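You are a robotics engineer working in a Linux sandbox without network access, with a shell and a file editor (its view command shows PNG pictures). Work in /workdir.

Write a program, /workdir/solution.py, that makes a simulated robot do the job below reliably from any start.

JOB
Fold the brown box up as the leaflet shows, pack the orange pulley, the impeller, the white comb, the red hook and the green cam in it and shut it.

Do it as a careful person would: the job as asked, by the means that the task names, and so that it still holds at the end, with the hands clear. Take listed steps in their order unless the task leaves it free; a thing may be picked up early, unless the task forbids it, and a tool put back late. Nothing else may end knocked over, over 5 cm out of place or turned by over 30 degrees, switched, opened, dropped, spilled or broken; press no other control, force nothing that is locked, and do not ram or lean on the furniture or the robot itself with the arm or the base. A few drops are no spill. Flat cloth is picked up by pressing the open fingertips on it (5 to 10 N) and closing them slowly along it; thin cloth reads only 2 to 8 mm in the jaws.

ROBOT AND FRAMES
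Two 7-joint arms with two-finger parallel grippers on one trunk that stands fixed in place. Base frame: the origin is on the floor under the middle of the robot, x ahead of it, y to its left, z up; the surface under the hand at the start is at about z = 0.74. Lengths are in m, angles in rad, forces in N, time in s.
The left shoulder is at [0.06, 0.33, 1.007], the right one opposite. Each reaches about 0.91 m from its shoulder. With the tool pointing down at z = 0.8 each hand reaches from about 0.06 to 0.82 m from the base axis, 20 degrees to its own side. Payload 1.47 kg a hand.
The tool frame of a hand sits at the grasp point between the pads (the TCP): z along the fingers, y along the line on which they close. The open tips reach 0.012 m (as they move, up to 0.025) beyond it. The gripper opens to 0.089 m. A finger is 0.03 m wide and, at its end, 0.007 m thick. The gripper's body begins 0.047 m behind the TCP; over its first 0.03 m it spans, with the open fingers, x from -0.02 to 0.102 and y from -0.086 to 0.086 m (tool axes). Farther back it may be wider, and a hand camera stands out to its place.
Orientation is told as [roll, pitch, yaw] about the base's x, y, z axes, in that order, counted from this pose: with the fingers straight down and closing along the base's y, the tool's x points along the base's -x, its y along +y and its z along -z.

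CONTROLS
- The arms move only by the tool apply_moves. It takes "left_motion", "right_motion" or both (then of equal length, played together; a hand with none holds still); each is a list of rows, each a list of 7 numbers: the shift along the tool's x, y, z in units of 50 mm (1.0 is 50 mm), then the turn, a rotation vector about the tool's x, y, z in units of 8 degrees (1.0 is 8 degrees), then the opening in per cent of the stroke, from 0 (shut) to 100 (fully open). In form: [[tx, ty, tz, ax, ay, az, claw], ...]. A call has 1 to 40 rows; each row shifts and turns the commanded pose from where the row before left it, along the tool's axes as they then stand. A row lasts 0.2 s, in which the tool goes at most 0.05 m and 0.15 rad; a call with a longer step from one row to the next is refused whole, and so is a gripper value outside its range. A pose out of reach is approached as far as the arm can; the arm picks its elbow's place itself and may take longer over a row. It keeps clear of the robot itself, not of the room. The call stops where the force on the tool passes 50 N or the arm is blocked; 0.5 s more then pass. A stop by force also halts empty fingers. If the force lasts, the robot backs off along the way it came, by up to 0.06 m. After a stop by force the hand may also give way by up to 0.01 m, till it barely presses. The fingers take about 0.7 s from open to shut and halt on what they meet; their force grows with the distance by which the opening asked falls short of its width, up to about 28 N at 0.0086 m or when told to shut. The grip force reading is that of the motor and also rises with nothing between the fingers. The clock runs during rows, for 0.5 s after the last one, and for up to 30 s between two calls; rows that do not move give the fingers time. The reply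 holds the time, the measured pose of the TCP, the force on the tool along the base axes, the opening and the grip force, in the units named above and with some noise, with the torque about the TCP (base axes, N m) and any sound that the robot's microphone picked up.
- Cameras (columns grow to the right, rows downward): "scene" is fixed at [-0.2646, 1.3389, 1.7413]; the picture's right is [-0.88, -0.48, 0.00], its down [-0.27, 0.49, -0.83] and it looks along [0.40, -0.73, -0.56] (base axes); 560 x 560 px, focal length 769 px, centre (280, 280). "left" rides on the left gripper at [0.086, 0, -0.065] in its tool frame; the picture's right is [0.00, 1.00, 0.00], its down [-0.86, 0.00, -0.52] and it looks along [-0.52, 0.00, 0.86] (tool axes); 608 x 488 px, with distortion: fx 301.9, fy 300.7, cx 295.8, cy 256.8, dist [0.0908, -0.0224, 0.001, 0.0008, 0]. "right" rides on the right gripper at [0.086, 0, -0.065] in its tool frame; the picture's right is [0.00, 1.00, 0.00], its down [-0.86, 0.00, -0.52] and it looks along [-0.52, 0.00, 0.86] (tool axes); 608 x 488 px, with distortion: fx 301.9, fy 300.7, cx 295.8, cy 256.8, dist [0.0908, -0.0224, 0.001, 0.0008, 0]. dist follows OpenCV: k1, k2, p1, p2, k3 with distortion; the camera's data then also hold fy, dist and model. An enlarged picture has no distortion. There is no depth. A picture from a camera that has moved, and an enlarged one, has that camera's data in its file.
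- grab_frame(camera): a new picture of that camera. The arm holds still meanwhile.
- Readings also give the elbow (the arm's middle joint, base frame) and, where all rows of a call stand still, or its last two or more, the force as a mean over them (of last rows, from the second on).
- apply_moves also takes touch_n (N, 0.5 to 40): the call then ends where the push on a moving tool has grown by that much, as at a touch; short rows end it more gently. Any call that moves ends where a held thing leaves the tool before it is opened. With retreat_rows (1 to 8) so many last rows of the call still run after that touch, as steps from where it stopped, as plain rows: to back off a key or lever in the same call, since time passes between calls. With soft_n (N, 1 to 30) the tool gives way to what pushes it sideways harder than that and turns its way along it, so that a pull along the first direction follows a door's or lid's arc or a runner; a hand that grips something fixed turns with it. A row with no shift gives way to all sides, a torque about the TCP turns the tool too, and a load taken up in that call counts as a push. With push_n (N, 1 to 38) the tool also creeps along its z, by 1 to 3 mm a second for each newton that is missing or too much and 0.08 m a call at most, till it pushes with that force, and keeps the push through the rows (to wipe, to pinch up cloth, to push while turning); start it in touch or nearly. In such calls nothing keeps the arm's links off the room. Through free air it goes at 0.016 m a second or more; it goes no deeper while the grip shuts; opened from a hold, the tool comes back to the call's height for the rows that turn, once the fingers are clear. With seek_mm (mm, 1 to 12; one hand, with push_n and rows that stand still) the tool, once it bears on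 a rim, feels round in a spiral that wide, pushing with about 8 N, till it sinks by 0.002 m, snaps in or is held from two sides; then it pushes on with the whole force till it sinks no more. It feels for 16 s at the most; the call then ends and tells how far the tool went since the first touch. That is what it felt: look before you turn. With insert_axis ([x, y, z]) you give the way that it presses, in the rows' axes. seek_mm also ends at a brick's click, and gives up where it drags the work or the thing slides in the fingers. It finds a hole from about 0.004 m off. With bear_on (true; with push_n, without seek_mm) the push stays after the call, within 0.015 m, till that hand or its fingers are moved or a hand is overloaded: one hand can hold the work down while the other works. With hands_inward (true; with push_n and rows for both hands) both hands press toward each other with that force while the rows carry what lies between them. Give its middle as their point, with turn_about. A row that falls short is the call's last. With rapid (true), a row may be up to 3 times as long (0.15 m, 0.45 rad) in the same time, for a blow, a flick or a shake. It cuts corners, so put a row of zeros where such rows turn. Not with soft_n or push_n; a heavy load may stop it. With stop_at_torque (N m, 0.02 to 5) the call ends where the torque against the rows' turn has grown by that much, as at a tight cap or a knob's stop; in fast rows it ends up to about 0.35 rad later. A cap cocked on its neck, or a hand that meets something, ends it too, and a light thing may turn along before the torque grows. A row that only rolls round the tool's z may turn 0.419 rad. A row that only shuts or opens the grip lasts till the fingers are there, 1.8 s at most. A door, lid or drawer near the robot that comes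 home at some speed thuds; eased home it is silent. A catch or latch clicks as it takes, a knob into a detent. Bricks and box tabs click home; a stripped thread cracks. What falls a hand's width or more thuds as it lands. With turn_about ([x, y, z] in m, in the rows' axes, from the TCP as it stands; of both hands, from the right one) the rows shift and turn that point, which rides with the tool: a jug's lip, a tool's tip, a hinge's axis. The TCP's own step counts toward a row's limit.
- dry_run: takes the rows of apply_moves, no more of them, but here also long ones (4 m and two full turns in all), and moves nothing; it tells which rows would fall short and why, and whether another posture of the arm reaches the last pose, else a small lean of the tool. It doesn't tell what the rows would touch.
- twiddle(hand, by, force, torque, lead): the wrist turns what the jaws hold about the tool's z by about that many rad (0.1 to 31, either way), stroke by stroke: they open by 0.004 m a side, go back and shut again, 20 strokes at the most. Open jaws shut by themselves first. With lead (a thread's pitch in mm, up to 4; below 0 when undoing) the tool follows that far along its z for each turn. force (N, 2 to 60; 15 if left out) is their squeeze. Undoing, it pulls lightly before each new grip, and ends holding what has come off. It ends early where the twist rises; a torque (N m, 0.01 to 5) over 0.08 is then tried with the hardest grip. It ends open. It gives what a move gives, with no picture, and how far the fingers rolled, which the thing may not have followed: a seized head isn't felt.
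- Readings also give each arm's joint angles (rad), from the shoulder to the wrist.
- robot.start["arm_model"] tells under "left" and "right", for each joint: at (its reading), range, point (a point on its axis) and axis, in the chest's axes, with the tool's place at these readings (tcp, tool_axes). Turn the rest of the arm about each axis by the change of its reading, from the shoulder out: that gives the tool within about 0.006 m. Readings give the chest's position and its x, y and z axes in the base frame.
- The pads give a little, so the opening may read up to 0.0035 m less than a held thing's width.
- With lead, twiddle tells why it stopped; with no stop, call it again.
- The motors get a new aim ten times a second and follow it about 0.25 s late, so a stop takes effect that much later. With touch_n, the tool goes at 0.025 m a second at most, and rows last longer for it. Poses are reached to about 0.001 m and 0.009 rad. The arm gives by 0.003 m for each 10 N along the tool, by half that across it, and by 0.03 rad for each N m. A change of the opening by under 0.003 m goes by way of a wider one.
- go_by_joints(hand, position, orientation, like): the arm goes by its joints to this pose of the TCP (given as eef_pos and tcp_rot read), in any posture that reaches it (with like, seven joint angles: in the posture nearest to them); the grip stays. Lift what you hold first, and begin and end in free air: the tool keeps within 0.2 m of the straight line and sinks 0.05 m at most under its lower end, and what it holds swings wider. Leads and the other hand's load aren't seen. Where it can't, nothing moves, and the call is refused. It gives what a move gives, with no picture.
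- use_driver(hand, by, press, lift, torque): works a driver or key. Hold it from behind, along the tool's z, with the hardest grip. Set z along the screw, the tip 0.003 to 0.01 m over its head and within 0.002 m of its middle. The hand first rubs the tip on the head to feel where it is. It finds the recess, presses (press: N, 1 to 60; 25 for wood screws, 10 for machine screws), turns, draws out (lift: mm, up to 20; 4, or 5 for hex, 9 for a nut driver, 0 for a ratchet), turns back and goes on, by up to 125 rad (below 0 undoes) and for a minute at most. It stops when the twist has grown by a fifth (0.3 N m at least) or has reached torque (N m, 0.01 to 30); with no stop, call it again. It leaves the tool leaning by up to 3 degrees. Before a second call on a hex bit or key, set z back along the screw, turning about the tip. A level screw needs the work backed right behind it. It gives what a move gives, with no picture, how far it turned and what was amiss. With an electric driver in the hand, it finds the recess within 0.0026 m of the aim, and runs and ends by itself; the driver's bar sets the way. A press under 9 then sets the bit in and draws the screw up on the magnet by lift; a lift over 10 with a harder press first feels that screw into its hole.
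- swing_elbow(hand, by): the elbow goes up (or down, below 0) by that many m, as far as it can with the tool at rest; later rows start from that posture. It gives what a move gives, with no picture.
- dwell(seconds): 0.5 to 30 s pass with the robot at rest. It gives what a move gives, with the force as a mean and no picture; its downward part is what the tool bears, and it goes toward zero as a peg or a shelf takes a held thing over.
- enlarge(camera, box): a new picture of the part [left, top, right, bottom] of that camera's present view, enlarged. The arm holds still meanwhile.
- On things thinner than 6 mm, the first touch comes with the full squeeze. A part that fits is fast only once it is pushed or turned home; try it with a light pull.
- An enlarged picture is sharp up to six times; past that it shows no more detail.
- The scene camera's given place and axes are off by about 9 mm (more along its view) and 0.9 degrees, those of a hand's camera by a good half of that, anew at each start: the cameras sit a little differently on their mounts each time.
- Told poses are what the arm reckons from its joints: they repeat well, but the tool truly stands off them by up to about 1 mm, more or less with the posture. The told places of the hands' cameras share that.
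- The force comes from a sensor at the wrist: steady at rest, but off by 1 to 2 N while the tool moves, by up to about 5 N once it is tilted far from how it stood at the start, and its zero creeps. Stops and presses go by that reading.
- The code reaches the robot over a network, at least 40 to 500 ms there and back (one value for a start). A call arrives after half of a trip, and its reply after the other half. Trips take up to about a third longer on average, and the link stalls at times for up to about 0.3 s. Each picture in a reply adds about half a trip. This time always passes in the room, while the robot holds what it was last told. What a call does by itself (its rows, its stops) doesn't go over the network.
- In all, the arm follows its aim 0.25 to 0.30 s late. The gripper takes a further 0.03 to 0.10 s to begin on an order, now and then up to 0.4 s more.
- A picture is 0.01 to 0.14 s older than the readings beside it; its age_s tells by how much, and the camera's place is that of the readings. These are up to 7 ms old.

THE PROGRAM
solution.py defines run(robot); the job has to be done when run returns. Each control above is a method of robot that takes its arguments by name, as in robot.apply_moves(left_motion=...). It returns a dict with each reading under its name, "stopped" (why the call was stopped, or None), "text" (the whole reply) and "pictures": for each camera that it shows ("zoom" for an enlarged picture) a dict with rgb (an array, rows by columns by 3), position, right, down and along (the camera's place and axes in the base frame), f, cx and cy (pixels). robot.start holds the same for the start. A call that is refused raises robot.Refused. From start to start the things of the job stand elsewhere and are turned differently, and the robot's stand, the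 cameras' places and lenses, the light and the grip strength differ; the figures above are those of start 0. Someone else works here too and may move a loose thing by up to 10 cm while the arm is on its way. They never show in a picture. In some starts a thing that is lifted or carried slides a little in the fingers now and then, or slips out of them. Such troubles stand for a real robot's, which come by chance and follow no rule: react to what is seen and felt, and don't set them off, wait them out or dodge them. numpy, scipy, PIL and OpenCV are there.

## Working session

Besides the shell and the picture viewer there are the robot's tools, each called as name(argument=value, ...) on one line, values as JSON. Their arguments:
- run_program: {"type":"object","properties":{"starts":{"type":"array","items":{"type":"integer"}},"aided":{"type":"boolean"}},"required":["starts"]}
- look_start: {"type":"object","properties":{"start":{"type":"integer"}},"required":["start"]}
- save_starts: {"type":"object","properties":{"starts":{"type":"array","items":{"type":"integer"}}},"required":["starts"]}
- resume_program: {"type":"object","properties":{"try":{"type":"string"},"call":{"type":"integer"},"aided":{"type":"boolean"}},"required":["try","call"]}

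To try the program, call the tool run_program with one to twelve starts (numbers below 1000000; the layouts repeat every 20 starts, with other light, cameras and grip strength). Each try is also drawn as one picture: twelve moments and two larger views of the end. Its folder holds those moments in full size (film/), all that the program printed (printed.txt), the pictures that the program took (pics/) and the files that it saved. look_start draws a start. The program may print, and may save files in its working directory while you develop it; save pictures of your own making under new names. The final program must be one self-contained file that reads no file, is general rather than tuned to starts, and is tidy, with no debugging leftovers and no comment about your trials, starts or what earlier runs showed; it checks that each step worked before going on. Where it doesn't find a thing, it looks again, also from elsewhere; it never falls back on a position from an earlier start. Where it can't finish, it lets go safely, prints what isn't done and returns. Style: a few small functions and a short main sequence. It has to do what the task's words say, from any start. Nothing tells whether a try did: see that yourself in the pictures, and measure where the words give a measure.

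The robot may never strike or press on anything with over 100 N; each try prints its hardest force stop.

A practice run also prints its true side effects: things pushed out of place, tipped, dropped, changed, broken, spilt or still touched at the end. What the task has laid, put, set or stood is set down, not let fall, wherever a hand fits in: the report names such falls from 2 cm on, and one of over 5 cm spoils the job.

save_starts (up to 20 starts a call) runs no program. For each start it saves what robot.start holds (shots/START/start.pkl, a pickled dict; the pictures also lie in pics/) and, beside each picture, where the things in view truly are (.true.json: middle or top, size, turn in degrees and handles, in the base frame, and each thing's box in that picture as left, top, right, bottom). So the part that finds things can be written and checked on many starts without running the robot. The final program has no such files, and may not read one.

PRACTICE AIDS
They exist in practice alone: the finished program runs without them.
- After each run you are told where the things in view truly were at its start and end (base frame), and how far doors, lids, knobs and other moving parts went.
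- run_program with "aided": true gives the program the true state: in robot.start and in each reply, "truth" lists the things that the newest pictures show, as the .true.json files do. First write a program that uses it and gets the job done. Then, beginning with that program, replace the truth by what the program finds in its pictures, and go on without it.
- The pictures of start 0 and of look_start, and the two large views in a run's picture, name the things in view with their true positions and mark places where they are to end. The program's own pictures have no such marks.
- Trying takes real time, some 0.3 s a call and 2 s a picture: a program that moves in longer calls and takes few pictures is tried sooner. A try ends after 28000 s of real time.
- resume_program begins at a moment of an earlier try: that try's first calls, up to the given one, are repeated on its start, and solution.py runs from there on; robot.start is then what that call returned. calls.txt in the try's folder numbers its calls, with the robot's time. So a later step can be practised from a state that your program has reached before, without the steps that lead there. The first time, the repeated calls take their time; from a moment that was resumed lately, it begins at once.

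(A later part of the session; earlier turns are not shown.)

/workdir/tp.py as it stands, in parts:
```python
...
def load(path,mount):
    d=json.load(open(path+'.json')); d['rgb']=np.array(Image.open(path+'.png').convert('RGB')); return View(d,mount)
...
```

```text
truly, at the start (base frame, m): brown box middle [0.364, 0.045, 0.741], turned -5.0 degrees; orange pulley middle [0.537, -0.132, 0.748], turned 78.0 degrees; brown box inside top [0.364, 0.047, 0.743], turned -5.0 degrees; impeller middle [0.509, -0.207, 0.748], turned 32.0 degrees; white comb middle [0.393, -0.231, 0.748], turned -35.0 degrees; red hook middle [0.565, -0.004, 0.748], turned -126.0 degrees; green cam middle [0.554, 0.135, 0.748], turned -127.0 degrees; brown box right back ear middle [0.486, 0.142, 0.741], turned to 0.0 degrees (shut 90.0, open 0.0); brown box back wall middle [0.374, 0.153, 0.741], turned to -0.0 degrees (shut 90.0, open 0.0); brown box right side middle [0.477, 0.035, 0.741], turned to -0.0 degrees (shut 90.0, open 0.0); brown box right lid wing middle [0.486, 0.25, 0.741], turned to 0.0 degrees (shut 90.0, open 0.0); yellow plug middle [0.484, -0.276, 0.745], turned -90.0 degrees; brown box lid middle [0.383, 0.256, 0.741], turned to 0.0 degrees (shut 90.0, open 0.0); brown box inner wall middle [0.349, -0.122, 0.741], turned to -0.0 degrees (shut 90.0, open 0.0); yellow lead middle [0.374, -0.3, 0.743]; brown box wall top middle [0.352, -0.092, 0.741], turned to -0.0 degrees (shut 90.0, open 0.0)
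truly, at the end (base frame, m): brown box back wall middle [0.412, 0.136, 0.768], turned to 88.8 degrees (shut 90.0, open 0.0); brown box wall top middle [0.413, -0.024, 0.795], turned to 83.2 degrees (shut 90.0, open 0.0); brown box lid middle [0.412, 0.06, 0.792], turned to 93.4 degrees (shut 90.0, open 0.0); brown box front wall middle [0.413, -0.028, 0.768], turned to 89.5 degrees (shut 90.0, open 0.0); brown box inner wall middle [0.413, -0.021, 0.769], turned to 95.9 degrees (shut 90.0, open 0.0); brown box lid flap middle [0.413, -0.017, 0.767], turned to 86.6 degrees (shut 90.0, open 0.0); brown box left lid wing middle [0.332, 0.057, 0.771], turned to 95.4 degrees (shut 90.0, open 0.0); brown box right lid wing middle [0.493, 0.058, 0.771], turned to 94.3 degrees (shut 90.0, open 0.0); brown box left side middle [0.326, 0.054, 0.768], turned to 89.5 degrees (shut 90.0, open 0.0); brown box right side middle [0.499, 0.054, 0.768], turned to 89.5 degrees (shut 90.0, open 0.0); yellow plug middle [0.484, -0.276, 0.745], turned -90.0 degrees; yellow lead middle [0.374, -0.3, 0.743]; yellow plug middle [0.484, -0.324, 0.745], turned -90.0 degrees; red plug middle [0.484, -0.391, 0.745], turned -90.0 degrees; red lead middle [0.375, -0.415, 0.743]; red plug middle [0.484, -0.439, 0.745], turned -90.0 degrees
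truly, parts that move: brown box right back ear turns from 90 (shut) to 0 (open) degrees: 0 at the start, -25.1 to 152.3 on the way, 89.5 at the end; brown box back wall turns from 90 (shut) to 0 (open) degrees: -0 at the start, -1 to 91.1 on the way, 88.8 at the end; brown box right side turns from 90 (shut) to 0 (open) degrees: -0 at the start, -0 to 145.4 on the way, 89.5 at the end; brown box right lid wing turns from 90 (shut) to 0 (open) degrees: 0 at the start, 0 to 162.7 on the way, 94.3 at the end; brown box lid turns from 90 (shut) to 0 (open) degrees: 0 at the start, -0.2 to 93.4 on the way, 93.4 at the end; brown box inner wall turns from 90 (shut) to 0 (open) degrees: -0 at the start, -0 to 108.5 on the way, 95.9 at the end; brown box wall top turns from 90 (shut) to 0 (open) degrees: -0 at the start, -0.5 to 97.1 on the way, 83.2 at the end; brown box left back ear turns from 90 (shut) to 0 (open) degrees: 0 at the start, -25.6 to 155.3 on the way, 89.5 at the end
Snag: the white comb isn't gripped
The box is folded, packed and shut.

start 102: the program ran to its end; ended at 781 s after 353 calls; force stops 0; side effects: none; picture: runs/075_start102/film.png
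truly, at the start (base frame, m): brown box middle [0.393, 0.109, 0.741], turned -2.0 degrees; orange pulley middle [0.243, -0.071, 0.748], turned 82.0 degrees; brown box inside top [0.393, 0.111, 0.743], turned -2.0 degrees; impeller middle [0.341, -0.149, 0.748], turned -36.0 degrees; white comb middle [0.573, -0.081, 0.748], turned 126.0 degrees; red hook middle [0.26, -0.201, 0.748], turned 37.0 degrees; green cam middle [0.546, -0.144, 0.748], turned -4.0 degrees; yellow plug middle [0.434, -0.324, 0.745], turned -90.0 degrees; red plug middle [0.434, -0.391, 0.745], turned -90.0 degrees; yellow plug middle [0.434, -0.276, 0.745], turned -90.0 degrees; red plug middle [0.434, -0.439, 0.745], turned -90.0 degrees; wiring chart middle [0.749, -0.53, 0.873], turned -90.0 degrees; brown box left side middle [0.28, 0.113, 0.741], turned to -0.0 degrees (shut 90.0, open 0.0); yellow lead middle [0.324, -0.3, 0.743]; brown box back wall middle [0.396, 0.218, 0.741], turned to -0.0 degrees (shut 90.0, open 0.0); brown box front wall middle [0.39, 0.001, 0.741], turned to -0.0 degrees (shut 90.0, open 0.0)
truly, at the end (base frame, m): brown box back wall middle [0.376, 0.138, 0.768], turned to 89.9 degrees (shut 90.0, open 0.0); brown box wall top middle [0.377, -0.022, 0.795], turned to 84.0 degrees (shut 90.0, open 0.0); brown box lid middle [0.376, 0.061, 0.791], turned to 92.5 degrees (shut 90.0, open 0.0); brown box front wall middle [0.377, -0.025, 0.768], turned to 89.5 degrees (shut 90.0, open 0.0); brown box inner wall middle [0.377, -0.018, 0.769], turned to 95.2 degrees (shut 90.0, open 0.0); brown box left lid wing middle [0.296, 0.059, 0.771], turned to 95.5 degrees (shut 90.0, open 0.0); brown box right lid wing middle [0.457, 0.059, 0.771], turned to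 94.1 degrees (shut 90.0, open 0.0); yellow plug middle [0.434, -0.276, 0.745], turned -90.0 degrees; brown box left side middle [0.29, 0.056, 0.768], turned to 89.5 degrees (shut 90.0, open 0.0); brown box right side middle [0.463, 0.057, 0.768], turned to 89.5 degrees (shut 90.0, open 0.0); yellow lead middle [0.324, -0.3, 0.743]; yellow plug middle [0.434, -0.324, 0.745], turned -90.0 degrees; red plug middle [0.434, -0.391, 0.745], turned -90.0 degrees; red lead middle [0.325, -0.415, 0.743]; box leaflet middle [0.751, 0.136, 0.873], turned -84.0 degrees
truly, parts that move: brown box left side turns from 90 (shut) to 0 (open) degrees: -0 at the start, -0 to 146.2 on the way, 89.5 at the end; brown box back wall turns from 90 (shut) to 0 (open) degrees: -0 at the start, -1 to 91.1 on the way, 89.9 at the end; brown box front wall turns from 90 (shut) to 0 (open) degrees: -0 at the start, -0 to 91.5 on the way, 89.5 at the end; brown box right side turns from 90 (shut) to 0 (open) degrees: -0 at the start, -0 to 144.4 on the way, 89.5 at the end; brown box inner wall turns from 90 (shut) to 0 (open) degrees: -0 at the start, -0 to 108.5 on the way, 95.2 at the end; brown box wall top turns from 90 (shut) to 0 (open) degrees: -0 at the start, -0.4 to 97.4 on the way, 84 at the end; brown box right back ear turns from 90 (shut) to 0 (open) degrees: 0 at the start, -22.2 to 155 on the way, 89.6 at the end; brown box left back ear turns from 90 (shut) to 0 (open) degrees: 0 at the start, -27.4 to 155.5 on the way, 89.6 at the end
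The box is folded, packed and shut.

start 107: the program ran to its end; ended at 902 s after 353 calls; force stops 0; side effects: none; picture: runs/075_start107/film.png
truly, at the start (base frame, m): brown box middle [0.488, 0.058, 0.741], turned -26.0 degrees; orange pulley middle [0.452, -0.194, 0.748], turned -76.0 degrees; brown box inside top [0.489, 0.059, 0.743], turned -26.0 degrees; impeller middle [0.594, -0.224, 0.748], turned -89.0 degrees; white comb middle [0.693, -0.187, 0.748], turned 117.0 degrees; red hook middle [0.614, -0.134, 0.748], turned 87.0 degrees; green cam middle [0.673, -0.047, 0.748], turned 143.0 degrees; brown box left back ear middle [0.434, 0.204, 0.741], turned to 0.0 degrees (shut 90.0, open 0.0); brown box left side middle [0.387, 0.108, 0.741], turned to -0.0 degrees (shut 90.0, open 0.0); brown box back wall middle [0.536, 0.155, 0.741], turned to -0.0 degrees (shut 90.0, open 0.0); brown box left lid wing middle [0.491, 0.296, 0.741], turned to 0.0 degrees (shut 90.0, open 0.0); brown box left front ear middle [0.339, 0.011, 0.741], turned to -0.0 degrees (shut 90.0, open 0.0); brown box lid middle [0.581, 0.247, 0.741], turned to 0.0 degrees (shut 90.0, open 0.0); brown box front wall middle [0.441, -0.039, 0.741], turned to -0.0 degrees (shut 90.0, open 0.0); brown box right back ear middle [0.637, 0.104, 0.741], turned to 0.0 degrees (shut 90.0, open 0.0); brown box right side middle [0.59, 0.008, 0.741], turned to -0.0 degrees (shut 90.0, open 0.0)
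truly, at the end (base frame, m): brown box back wall middle [0.454, 0.131, 0.768], turned to 89.9 degrees (shut 90.0, open 0.0); brown box wall top middle [0.455, -0.029, 0.795], turned to 82.1 degrees (shut 90.0, open 0.0); brown box lid middle [0.454, 0.055, 0.791], turned to 92.5 degrees (shut 90.0, open 0.0); brown box front wall middle [0.455, -0.032, 0.768], turned to 89.5 degrees (shut 90.0, open 0.0); brown box inner wall middle [0.455, -0.025, 0.769], turned to 97.0 degrees (shut 90.0, open 0.0); brown box right lid wing middle [0.534, 0.053, 0.771], turned to 96.0 degrees (shut 90.0, open 0.0); brown box left lid wing middle [0.374, 0.052, 0.771], turned to 95.7 degrees (shut 90.0, open 0.0); brown box right side middle [0.541, 0.05, 0.768], turned to 89.5 degrees (shut 90.0, open 0.0); brown box left side middle [0.368, 0.049, 0.768], turned to 89.5 degrees (shut 90.0, open 0.0); yellow plug middle [0.534, -0.326, 0.745], turned -90.0 degrees; yellow lead middle [0.424, -0.35, 0.743]; yellow plug middle [0.534, -0.374, 0.745], turned -90.0 degrees; red plug middle [0.534, -0.441, 0.745], turned -90.0 degrees; red lead middle [0.425, -0.465, 0.743]; red plug middle [0.534, -0.489, 0.745], turned -90.0 degrees; box leaflet middle [0.852, 0.081, 0.873], turned -87.0 degrees
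truly, parts that move: brown box left back ear turns from 90 (shut) to 0 (open) degrees: 0 at the start, -27.9 to 153.4 on the way, 89.6 at the end; brown box left side turns from 90 (shut) to 0 (open) degrees: -0 at the start, -0 to 146.7 on the way, 89.5 at the end; brown box back wall turns from 90 (shut) to 0 (open) degrees: -0 at the start, -1.1 to 91.1 on the way, 89.9 at the end; brown box left lid wing turns from 90 (shut) to 0 (open) degrees: 0 at the start, 0 to 165 on the way, 95.7 at the end; brown box left front ear turns from 90 (shut) to 0 (open) degrees: -0 at the start, -27.9 to 151 on the way, 89.6 at the end; brown box lid turns from 90 (shut) to 0 (open) degrees: 0 at the start, -0.3 to 92.5 on the way, 92.5 at the end; brown box front wall turns from 90 (shut) to 0 (open) degrees: -0 at the start, -0 to 91.1 on the way, 89.5 at the end; brown box right back ear turns from 90 (shut) to 0 (open) degrees: 0 at the start, -23.6 to 154.1 on the way, 89.6 at the end
The box is folded, packed and shut.

start 108: the program ran to its end; ended at 886 s after 374 calls; force stops 0; side effects: none; picture: runs/075_start108/film.png
truly, at the start (base frame, m): brown box middle [0.545, 0.174, 0.741], turned 1.0 degrees; orange pulley middle [0.432, -0.076, 0.748], turned -133.0 degrees; brown box inside top [0.545, 0.176, 0.743], turned 1.0 degrees; impeller middle [0.681, -0.095, 0.748], turned -97.0 degrees; white comb middle [0.361, -0.205, 0.748], turned 150.0 degrees; red hook middle [0.504, -0.142, 0.748], turned -132.0 degrees; green cam middle [0.59, -0.12, 0.748], turned 25.0 degrees; brown box left side middle [0.432, 0.172, 0.741], turned to -0.0 degrees (shut 90.0, open 0.0); brown box left front ear middle [0.434, 0.065, 0.741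], turned to -0.0 degrees (shut 90.0, open 0.0); brown box front wall middle [0.547, 0.066, 0.741], turned to -0.0 degrees (shut 90.0, open 0.0); brown box wall top middle [0.548, 0.036, 0.741], turned to -0.0 degrees (shut 90.0, open 0.0); brown box left back ear middle [0.43, 0.28, 0.741], turned to 0.0 degrees (shut 90.0, open 0.0); brown box inner wall middle [0.548, 0.007, 0.741], turned to -0.0 degrees (shut 90.0, open 0.0); brown box back wall middle [0.543, 0.282, 0.741], turned to -0.0 degrees (shut 90.0, open 0.0); brown box right side middle [0.658, 0.176, 0.741], turned to -0.0 degrees (shut 90.0, open 0.0); brown box right front ear middle [0.66, 0.069, 0.741], turned to -0.0 degrees (shut 90.0, open 0.0)
truly, at the end (base frame, m): brown box back wall middle [0.454, 0.169, 0.768], turned to 89.1 degrees (shut 90.0, open 0.0); brown box wall top middle [0.455, 0.008, 0.795], turned to 82.2 degrees (shut 90.0, open 0.0); brown box lid middle [0.454, 0.092, 0.791], turned to 93.3 degrees (shut 90.0, open 0.0); brown box front wall middle [0.455, 0.005, 0.768], turned to 89.5 degrees (shut 90.0, open 0.0); brown box inner wall middle [0.455, 0.012, 0.769], turned to 96.9 degrees (shut 90.0, open 0.0); brown box left lid wing middle [0.374, 0.089, 0.771], turned to 96.2 degrees (shut 90.0, open 0.0); brown box right lid wing middle [0.535, 0.091, 0.771], turned to 94.3 degrees (shut 90.0, open 0.0); brown box right side middle [0.541, 0.087, 0.768], turned to 89.6 degrees (shut 90.0, open 0.0); brown box left side middle [0.368, 0.086, 0.768], turned to 89.6 degrees (shut 90.0, open 0.0); yellow plug middle [0.534, -0.276, 0.745], turned -90.0 degrees; yellow lead middle [0.424, -0.3, 0.743]; yellow plug middle [0.534, -0.324, 0.745], turned -90.0 degrees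; red plug middle [0.534, -0.391, 0.745], turned -90.0 degrees; red lead middle [0.425, -0.415, 0.743]; red plug middle [0.534, -0.439, 0.745], turned -90.0 degrees; box leaflet middle [0.843, 0.078, 0.873], turned -83.0 degrees
truly, parts that move: brown box left side turns from 90 (shut) to 0 (open) degrees: -0 at the start, -0 to 145.1 on the way, 89.6 at the end; brown box left front ear turns from 90 (shut) to 0 (open) degrees: -0 at the start, -24.4 to 153.8 on the way, 89.6 at the end; brown box front wall turns from 90 (shut) to 0 (open) degrees: -0 at the start, -0 to 92.2 on the way, 89.5 at the end; brown box wall top turns from 90 (shut) to 0 (open) degrees: -0 at the start, -0.3 to 97.4 on the way, 82.2 at the end; brown box left back ear turns from 90 (shut) to 0 (open) degrees: 0 at the start, -24.4 to 153.5 on the way, 89.6 at the end; brown box inner wall turns from 90 (shut) to 0 (open) degrees: -0 at the start, -0 to 107.8 on the way, 96.9 at the end; brown box back wall turns from 90 (shut) to 0 (open) degrees: -0 at the start, -0.9 to 90.5 on the way, 89.1 at the end; brown box right side turns from 90 (shut) to 0 (open) degrees: -0 at the start, -0 to 145.5 on the way, 89.6 at the end
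Snag: a move was cut short
The box is folded, packed and shut.

start 116: the program ran to its end; ended at 902 s after 364 calls; force stops 0; side effects: none; picture: runs/075_start116/film.png
truly, at the start (base frame, m): brown box middle [0.469, 0.123, 0.741], turned 17.0 degrees; orange pulley middle [0.507, -0.147, 0.748], turned -121.0 degrees; brown box inside top [0.468, 0.124, 0.743], turned 17.0 degrees; impeller middle [0.589, -0.108, 0.748], turned -148.0 degrees; white comb middle [0.763, -0.142, 0.748], turned -146.0 degrees; red hook middle [0.693, -0.047, 0.748], turned 158.0 degrees; green cam middle [0.727, 0.042, 0.748], turned 86.0 degrees; brown box back wall middle [0.437, 0.226, 0.741], turned to -0.0 degrees (shut 90.0, open 0.0); brown box right back ear middle [0.545, 0.259, 0.741], turned to 0.0 degrees (shut 90.0, open 0.0); brown box right side middle [0.577, 0.156, 0.741], turned to -0.0 degrees (shut 90.0, open 0.0); brown box lid middle [0.406, 0.324, 0.741], turned to -0.0 degrees (shut 90.0, open 0.0); brown box right lid wing middle [0.503, 0.358, 0.741], turned to 0.0 degrees (shut 90.0, open 0.0); brown box left back ear middle [0.329, 0.192, 0.741], turned to 0.0 degrees (shut 90.0, open 0.0); brown box left side middle [0.361, 0.089, 0.741], turned to -0.0 degrees (shut 90.0, open 0.0); brown box front wall middle [0.501, 0.019, 0.741], turned to -0.0 degrees (shut 90.0, open 0.0); brown box right front ear middle [0.609, 0.053, 0.741], turned to -0.0 degrees (shut 90.0, open 0.0)
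truly, at the end (base frame, m): brown box back wall middle [0.504, 0.134, 0.768], turned to 90.0 degrees (shut 90.0, open 0.0); brown box wall top middle [0.506, -0.026, 0.795], turned to 83.7 degrees (shut 90.0, open 0.0); brown box lid middle [0.505, 0.058, 0.791], turned to 92.5 degrees (shut 90.0, open 0.0); brown box front wall middle [0.506, -0.029, 0.768], turned to 89.5 degrees (shut 90.0, open 0.0); brown box inner wall middle [0.506, -0.022, 0.769], turned to 95.4 degrees (shut 90.0, open 0.0); yellow plug middle [0.584, -0.226, 0.745], turned -90.0 degrees; yellow lead middle [0.474, -0.25, 0.743]; brown box left lid wing middle [0.425, 0.055, 0.771], turned to 95.5 degrees (shut 90.0, open 0.0); brown box right lid wing middle [0.585, 0.056, 0.771], turned to 96.9 degrees (shut 90.0, open 0.0); yellow plug middle [0.584, -0.274, 0.745], turned -90.0 degrees; brown box left side middle [0.418, 0.052, 0.768], turned to 89.5 degrees (shut 90.0, open 0.0); brown box right side middle [0.592, 0.054, 0.768], turned to 89.5 degrees (shut 90.0, open 0.0); red plug middle [0.584, -0.341, 0.745], turned -90.0 degrees; red lead middle [0.475, -0.365, 0.743]; red plug middle [0.584, -0.389, 0.745], turned -90.0 degrees; box leaflet middle [0.878, 0.262, 0.873], turned -87.0 degrees
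truly, parts that move: brown box back wall turns from 90 (shut) to 0 (open) degrees: -0 at the start, -1.2 to 91 on the way, 90 at the end; brown box right back ear turns from 90 (shut) to 0 (open) degrees: 0 at the start, -24.4 to 152.1 on the way, 89.6 at the end; brown box right side turns from 90 (shut) to 0 (open) degrees: -0 at the start, -0 to 145.2 on the way, 89.5 at the end; brown box lid turns from 90 (shut) to 0 (open) degrees: -0 at the start, -0.3 to 92.5 on the way, 92.5 at the end; brown box right lid wing turns from 90 (shut) to 0 (open) degrees: 0 at the start, 0 to 166.8 on the way, 96.9 at the end; brown box left back ear turns from 90 (shut) to 0 (open) degrees: 0 at the start, -26.5 to 154.6 on the way, 89.6 at the end; brown box left side turns from 90 (shut) to 0 (open) degrees: -0 at the start, -0 to 145.9 on the way, 89.5 at the end; brown box front wall turns from 90 (shut) to 0 (open) degrees: -0 at the start, -0 to 92 on the way, 89.5 at the end
The box is folded, packed and shut.

start 119: the program ran to its end; ended at 968 s after 385 calls; force stops 0; side effects: none; picture: runs/075_start119/film.png
truly, at the start (base frame, m): brown box middle [0.44, 0.177, 0.741], turned 5.0 degrees; orange pulley middle [0.309, -0.096, 0.748], turned -147.0 degrees; brown box inside top [0.44, 0.178, 0.743], turned 5.0 degrees; impeller middle [0.587, -0.146, 0.748], turned -70.0 degrees; white comb middle [0.474, -0.047, 0.748], turned 5.0 degrees; red hook middle [0.395, -0.082, 0.748], turned 52.0 degrees; green cam middle [0.461, -0.102, 0.748], turned -176.0 degrees; yellow plug middle [0.483, -0.226, 0.745], turned -90.0 degrees; yellow plug middle [0.483, -0.274, 0.745], turned -90.0 degrees; red plug middle [0.483, -0.341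, 0.745], turned -90.0 degrees; yellow lead middle [0.374, -0.25, 0.743]; red plug middle [0.483, -0.389, 0.745], turned -90.0 degrees; red lead middle [0.374, -0.365, 0.743]; brown box left side middle [0.327, 0.167, 0.741], turned to -0.0 degrees (shut 90.0, open 0.0); brown box left front ear middle [0.337, 0.06, 0.741], turned to -0.0 degrees (shut 90.0, open 0.0); brown box front wall middle [0.449, 0.069, 0.741], turned to -0.0 degrees (shut 90.0, open 0.0)
truly, at the end (base frame, m): brown box middle [0.405, 0.11, 0.741], turned 0.0 degrees; brown box back wall middle [0.405, 0.192, 0.768], turned to 90.0 degrees (shut 90.0, open 0.0); brown box wall top middle [0.405, 0.032, 0.795], turned to 83.2 degrees (shut 90.0, open 0.0); brown box lid middle [0.405, 0.115, 0.791], turned to 92.5 degrees (shut 90.0, open 0.0); brown box front wall middle [0.405, 0.028, 0.768], turned to 89.5 degrees (shut 90.0, open 0.0); brown box inner wall middle [0.405, 0.035, 0.769], turned to 95.9 degrees (shut 90.0, open 0.0); brown box lid flap middle [0.405, 0.039, 0.766], turned to 87.7 degrees (shut 90.0, open 0.0); brown box left lid wing middle [0.325, 0.113, 0.771], turned to 96.0 degrees (shut 90.0, open 0.0); brown box right lid wing middle [0.485, 0.112, 0.771], turned to 96.3 degrees (shut 90.0, open 0.0); brown box left side middle [0.319, 0.11, 0.768], turned to 89.5 degrees (shut 90.0, open 0.0); brown box right side middle [0.492, 0.11, 0.768], turned to 89.5 degrees (shut 90.0, open 0.0); yellow plug middle [0.483, -0.226, 0.745], turned -90.0 degrees; yellow lead middle [0.374, -0.25, 0.743]; yellow plug middle [0.483, -0.274, 0.745], turned -90.0 degrees; red plug middle [0.483, -0.341, 0.745], turned -90.0 degrees; red lead middle [0.374, -0.365, 0.743]
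truly, parts that move: brown box left side turns from 90 (shut) to 0 (open) degrees: -0 at the start, -0 to 145.6 on the way, 89.5 at the end; brown box left front ear turns from 90 (shut) to 0 (open) degrees: -0 at the start, -25.7 to 151.3 on the way, 89.6 at the end; brown box front wall turns from 90 (shut) to 0 (open) degrees: -0 at the start, -0 to 91.4 on the way, 89.5 at the end; brown box wall top turns from 90 (shut) to 0 (open) degrees: -0 at the start, -0.3 to 97.4 on the way, 83.2 at the end; brown box left back ear turns from 90 (shut) to 0 (open) degrees: 0 at the start, -25.6 to 153.1 on the way, 89.6 at the end; brown box back wall turns from 90 (shut) to 0 (open) degrees: -0 at the start, -1.1 to 90.9 on the way, 90 at the end; brown box right side turns from 90 (shut) to 0 (open) degrees: -0 at the start, -0 to 144.8 on the way, 89.5 at the end; brown box right back ear turns from 90 (shut) to 0 (open) degrees: 0 at the start, -23.4 to 155.2 on the way, 89.6 at the end
Snag: the white comb isn't gripped
The box is folded, packed and shut.
```

```bash
cd /workdir && cp solution.py old/final_075.py && cmp solution.py final.py && python3 - <<'E'
import glob,json,cv2,numpy as np
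A,B=[],[]
for d in sorted(glob.glob('runs/075_*')):
    ps=sorted(glob.glob(d+'/pics/*_left.png'))
    # last picture taken from above the open tray, and the final picture
    tops=[p for p in ps if json.load(open(p[:-4]+'.json'))['right'][0]*json.load(open(ps[-1][:-4]+'.json'))['right'][0]<0]
    for out,p,crop in ((A,tops[-1],(slice(90,370),slice(150,450))),(B,ps[-1],(slice(70,350),slice(150,450)))):
        im=cv2.imread(p)[crop].copy(); cv2.putText(im,d[9:]+' '+p.split('/')[-1][:3],(4,16),0,.5,(0,255,255),1); out.append(im)
for n,L in (('a',A),('b',B)): cv2.imwrite(f'pics/{n}.png',np.vstack([np.hstack(L[i:i+4]) for i in (0,4,8)]))
E
```

```text
(no output)
```

View /workdir/pics/a.png

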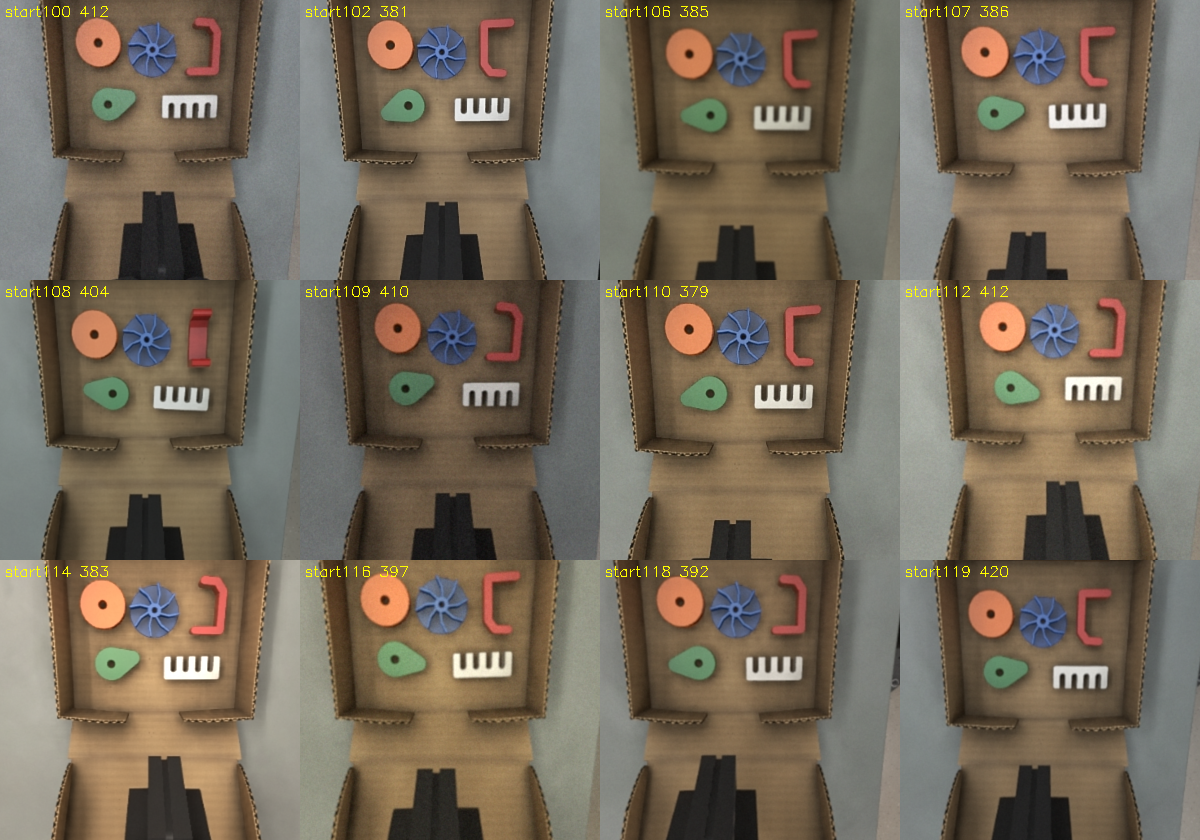

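View /workdir/pics/b.png

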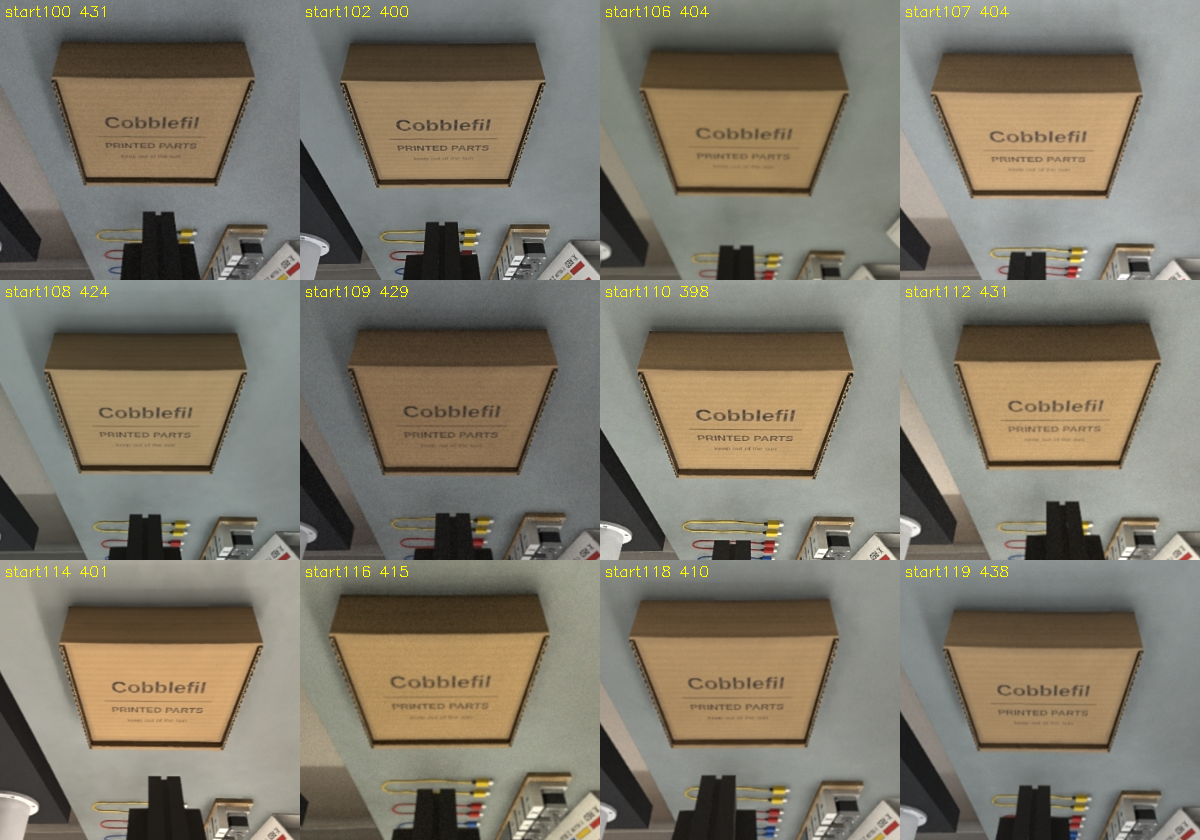

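```bash
cd /workdir && cmp solution.py old/final_075.py && echo same && wc -l solution.py && ls runs | tail -15
```

```text
same
992 solution.py
074_start33
074_start35
074_start37
075_start100
075_start102
075_start106
075_start107
075_start108
075_start109
075_start110
075_start112
075_start114
075_start116
075_start118
075_start119
```

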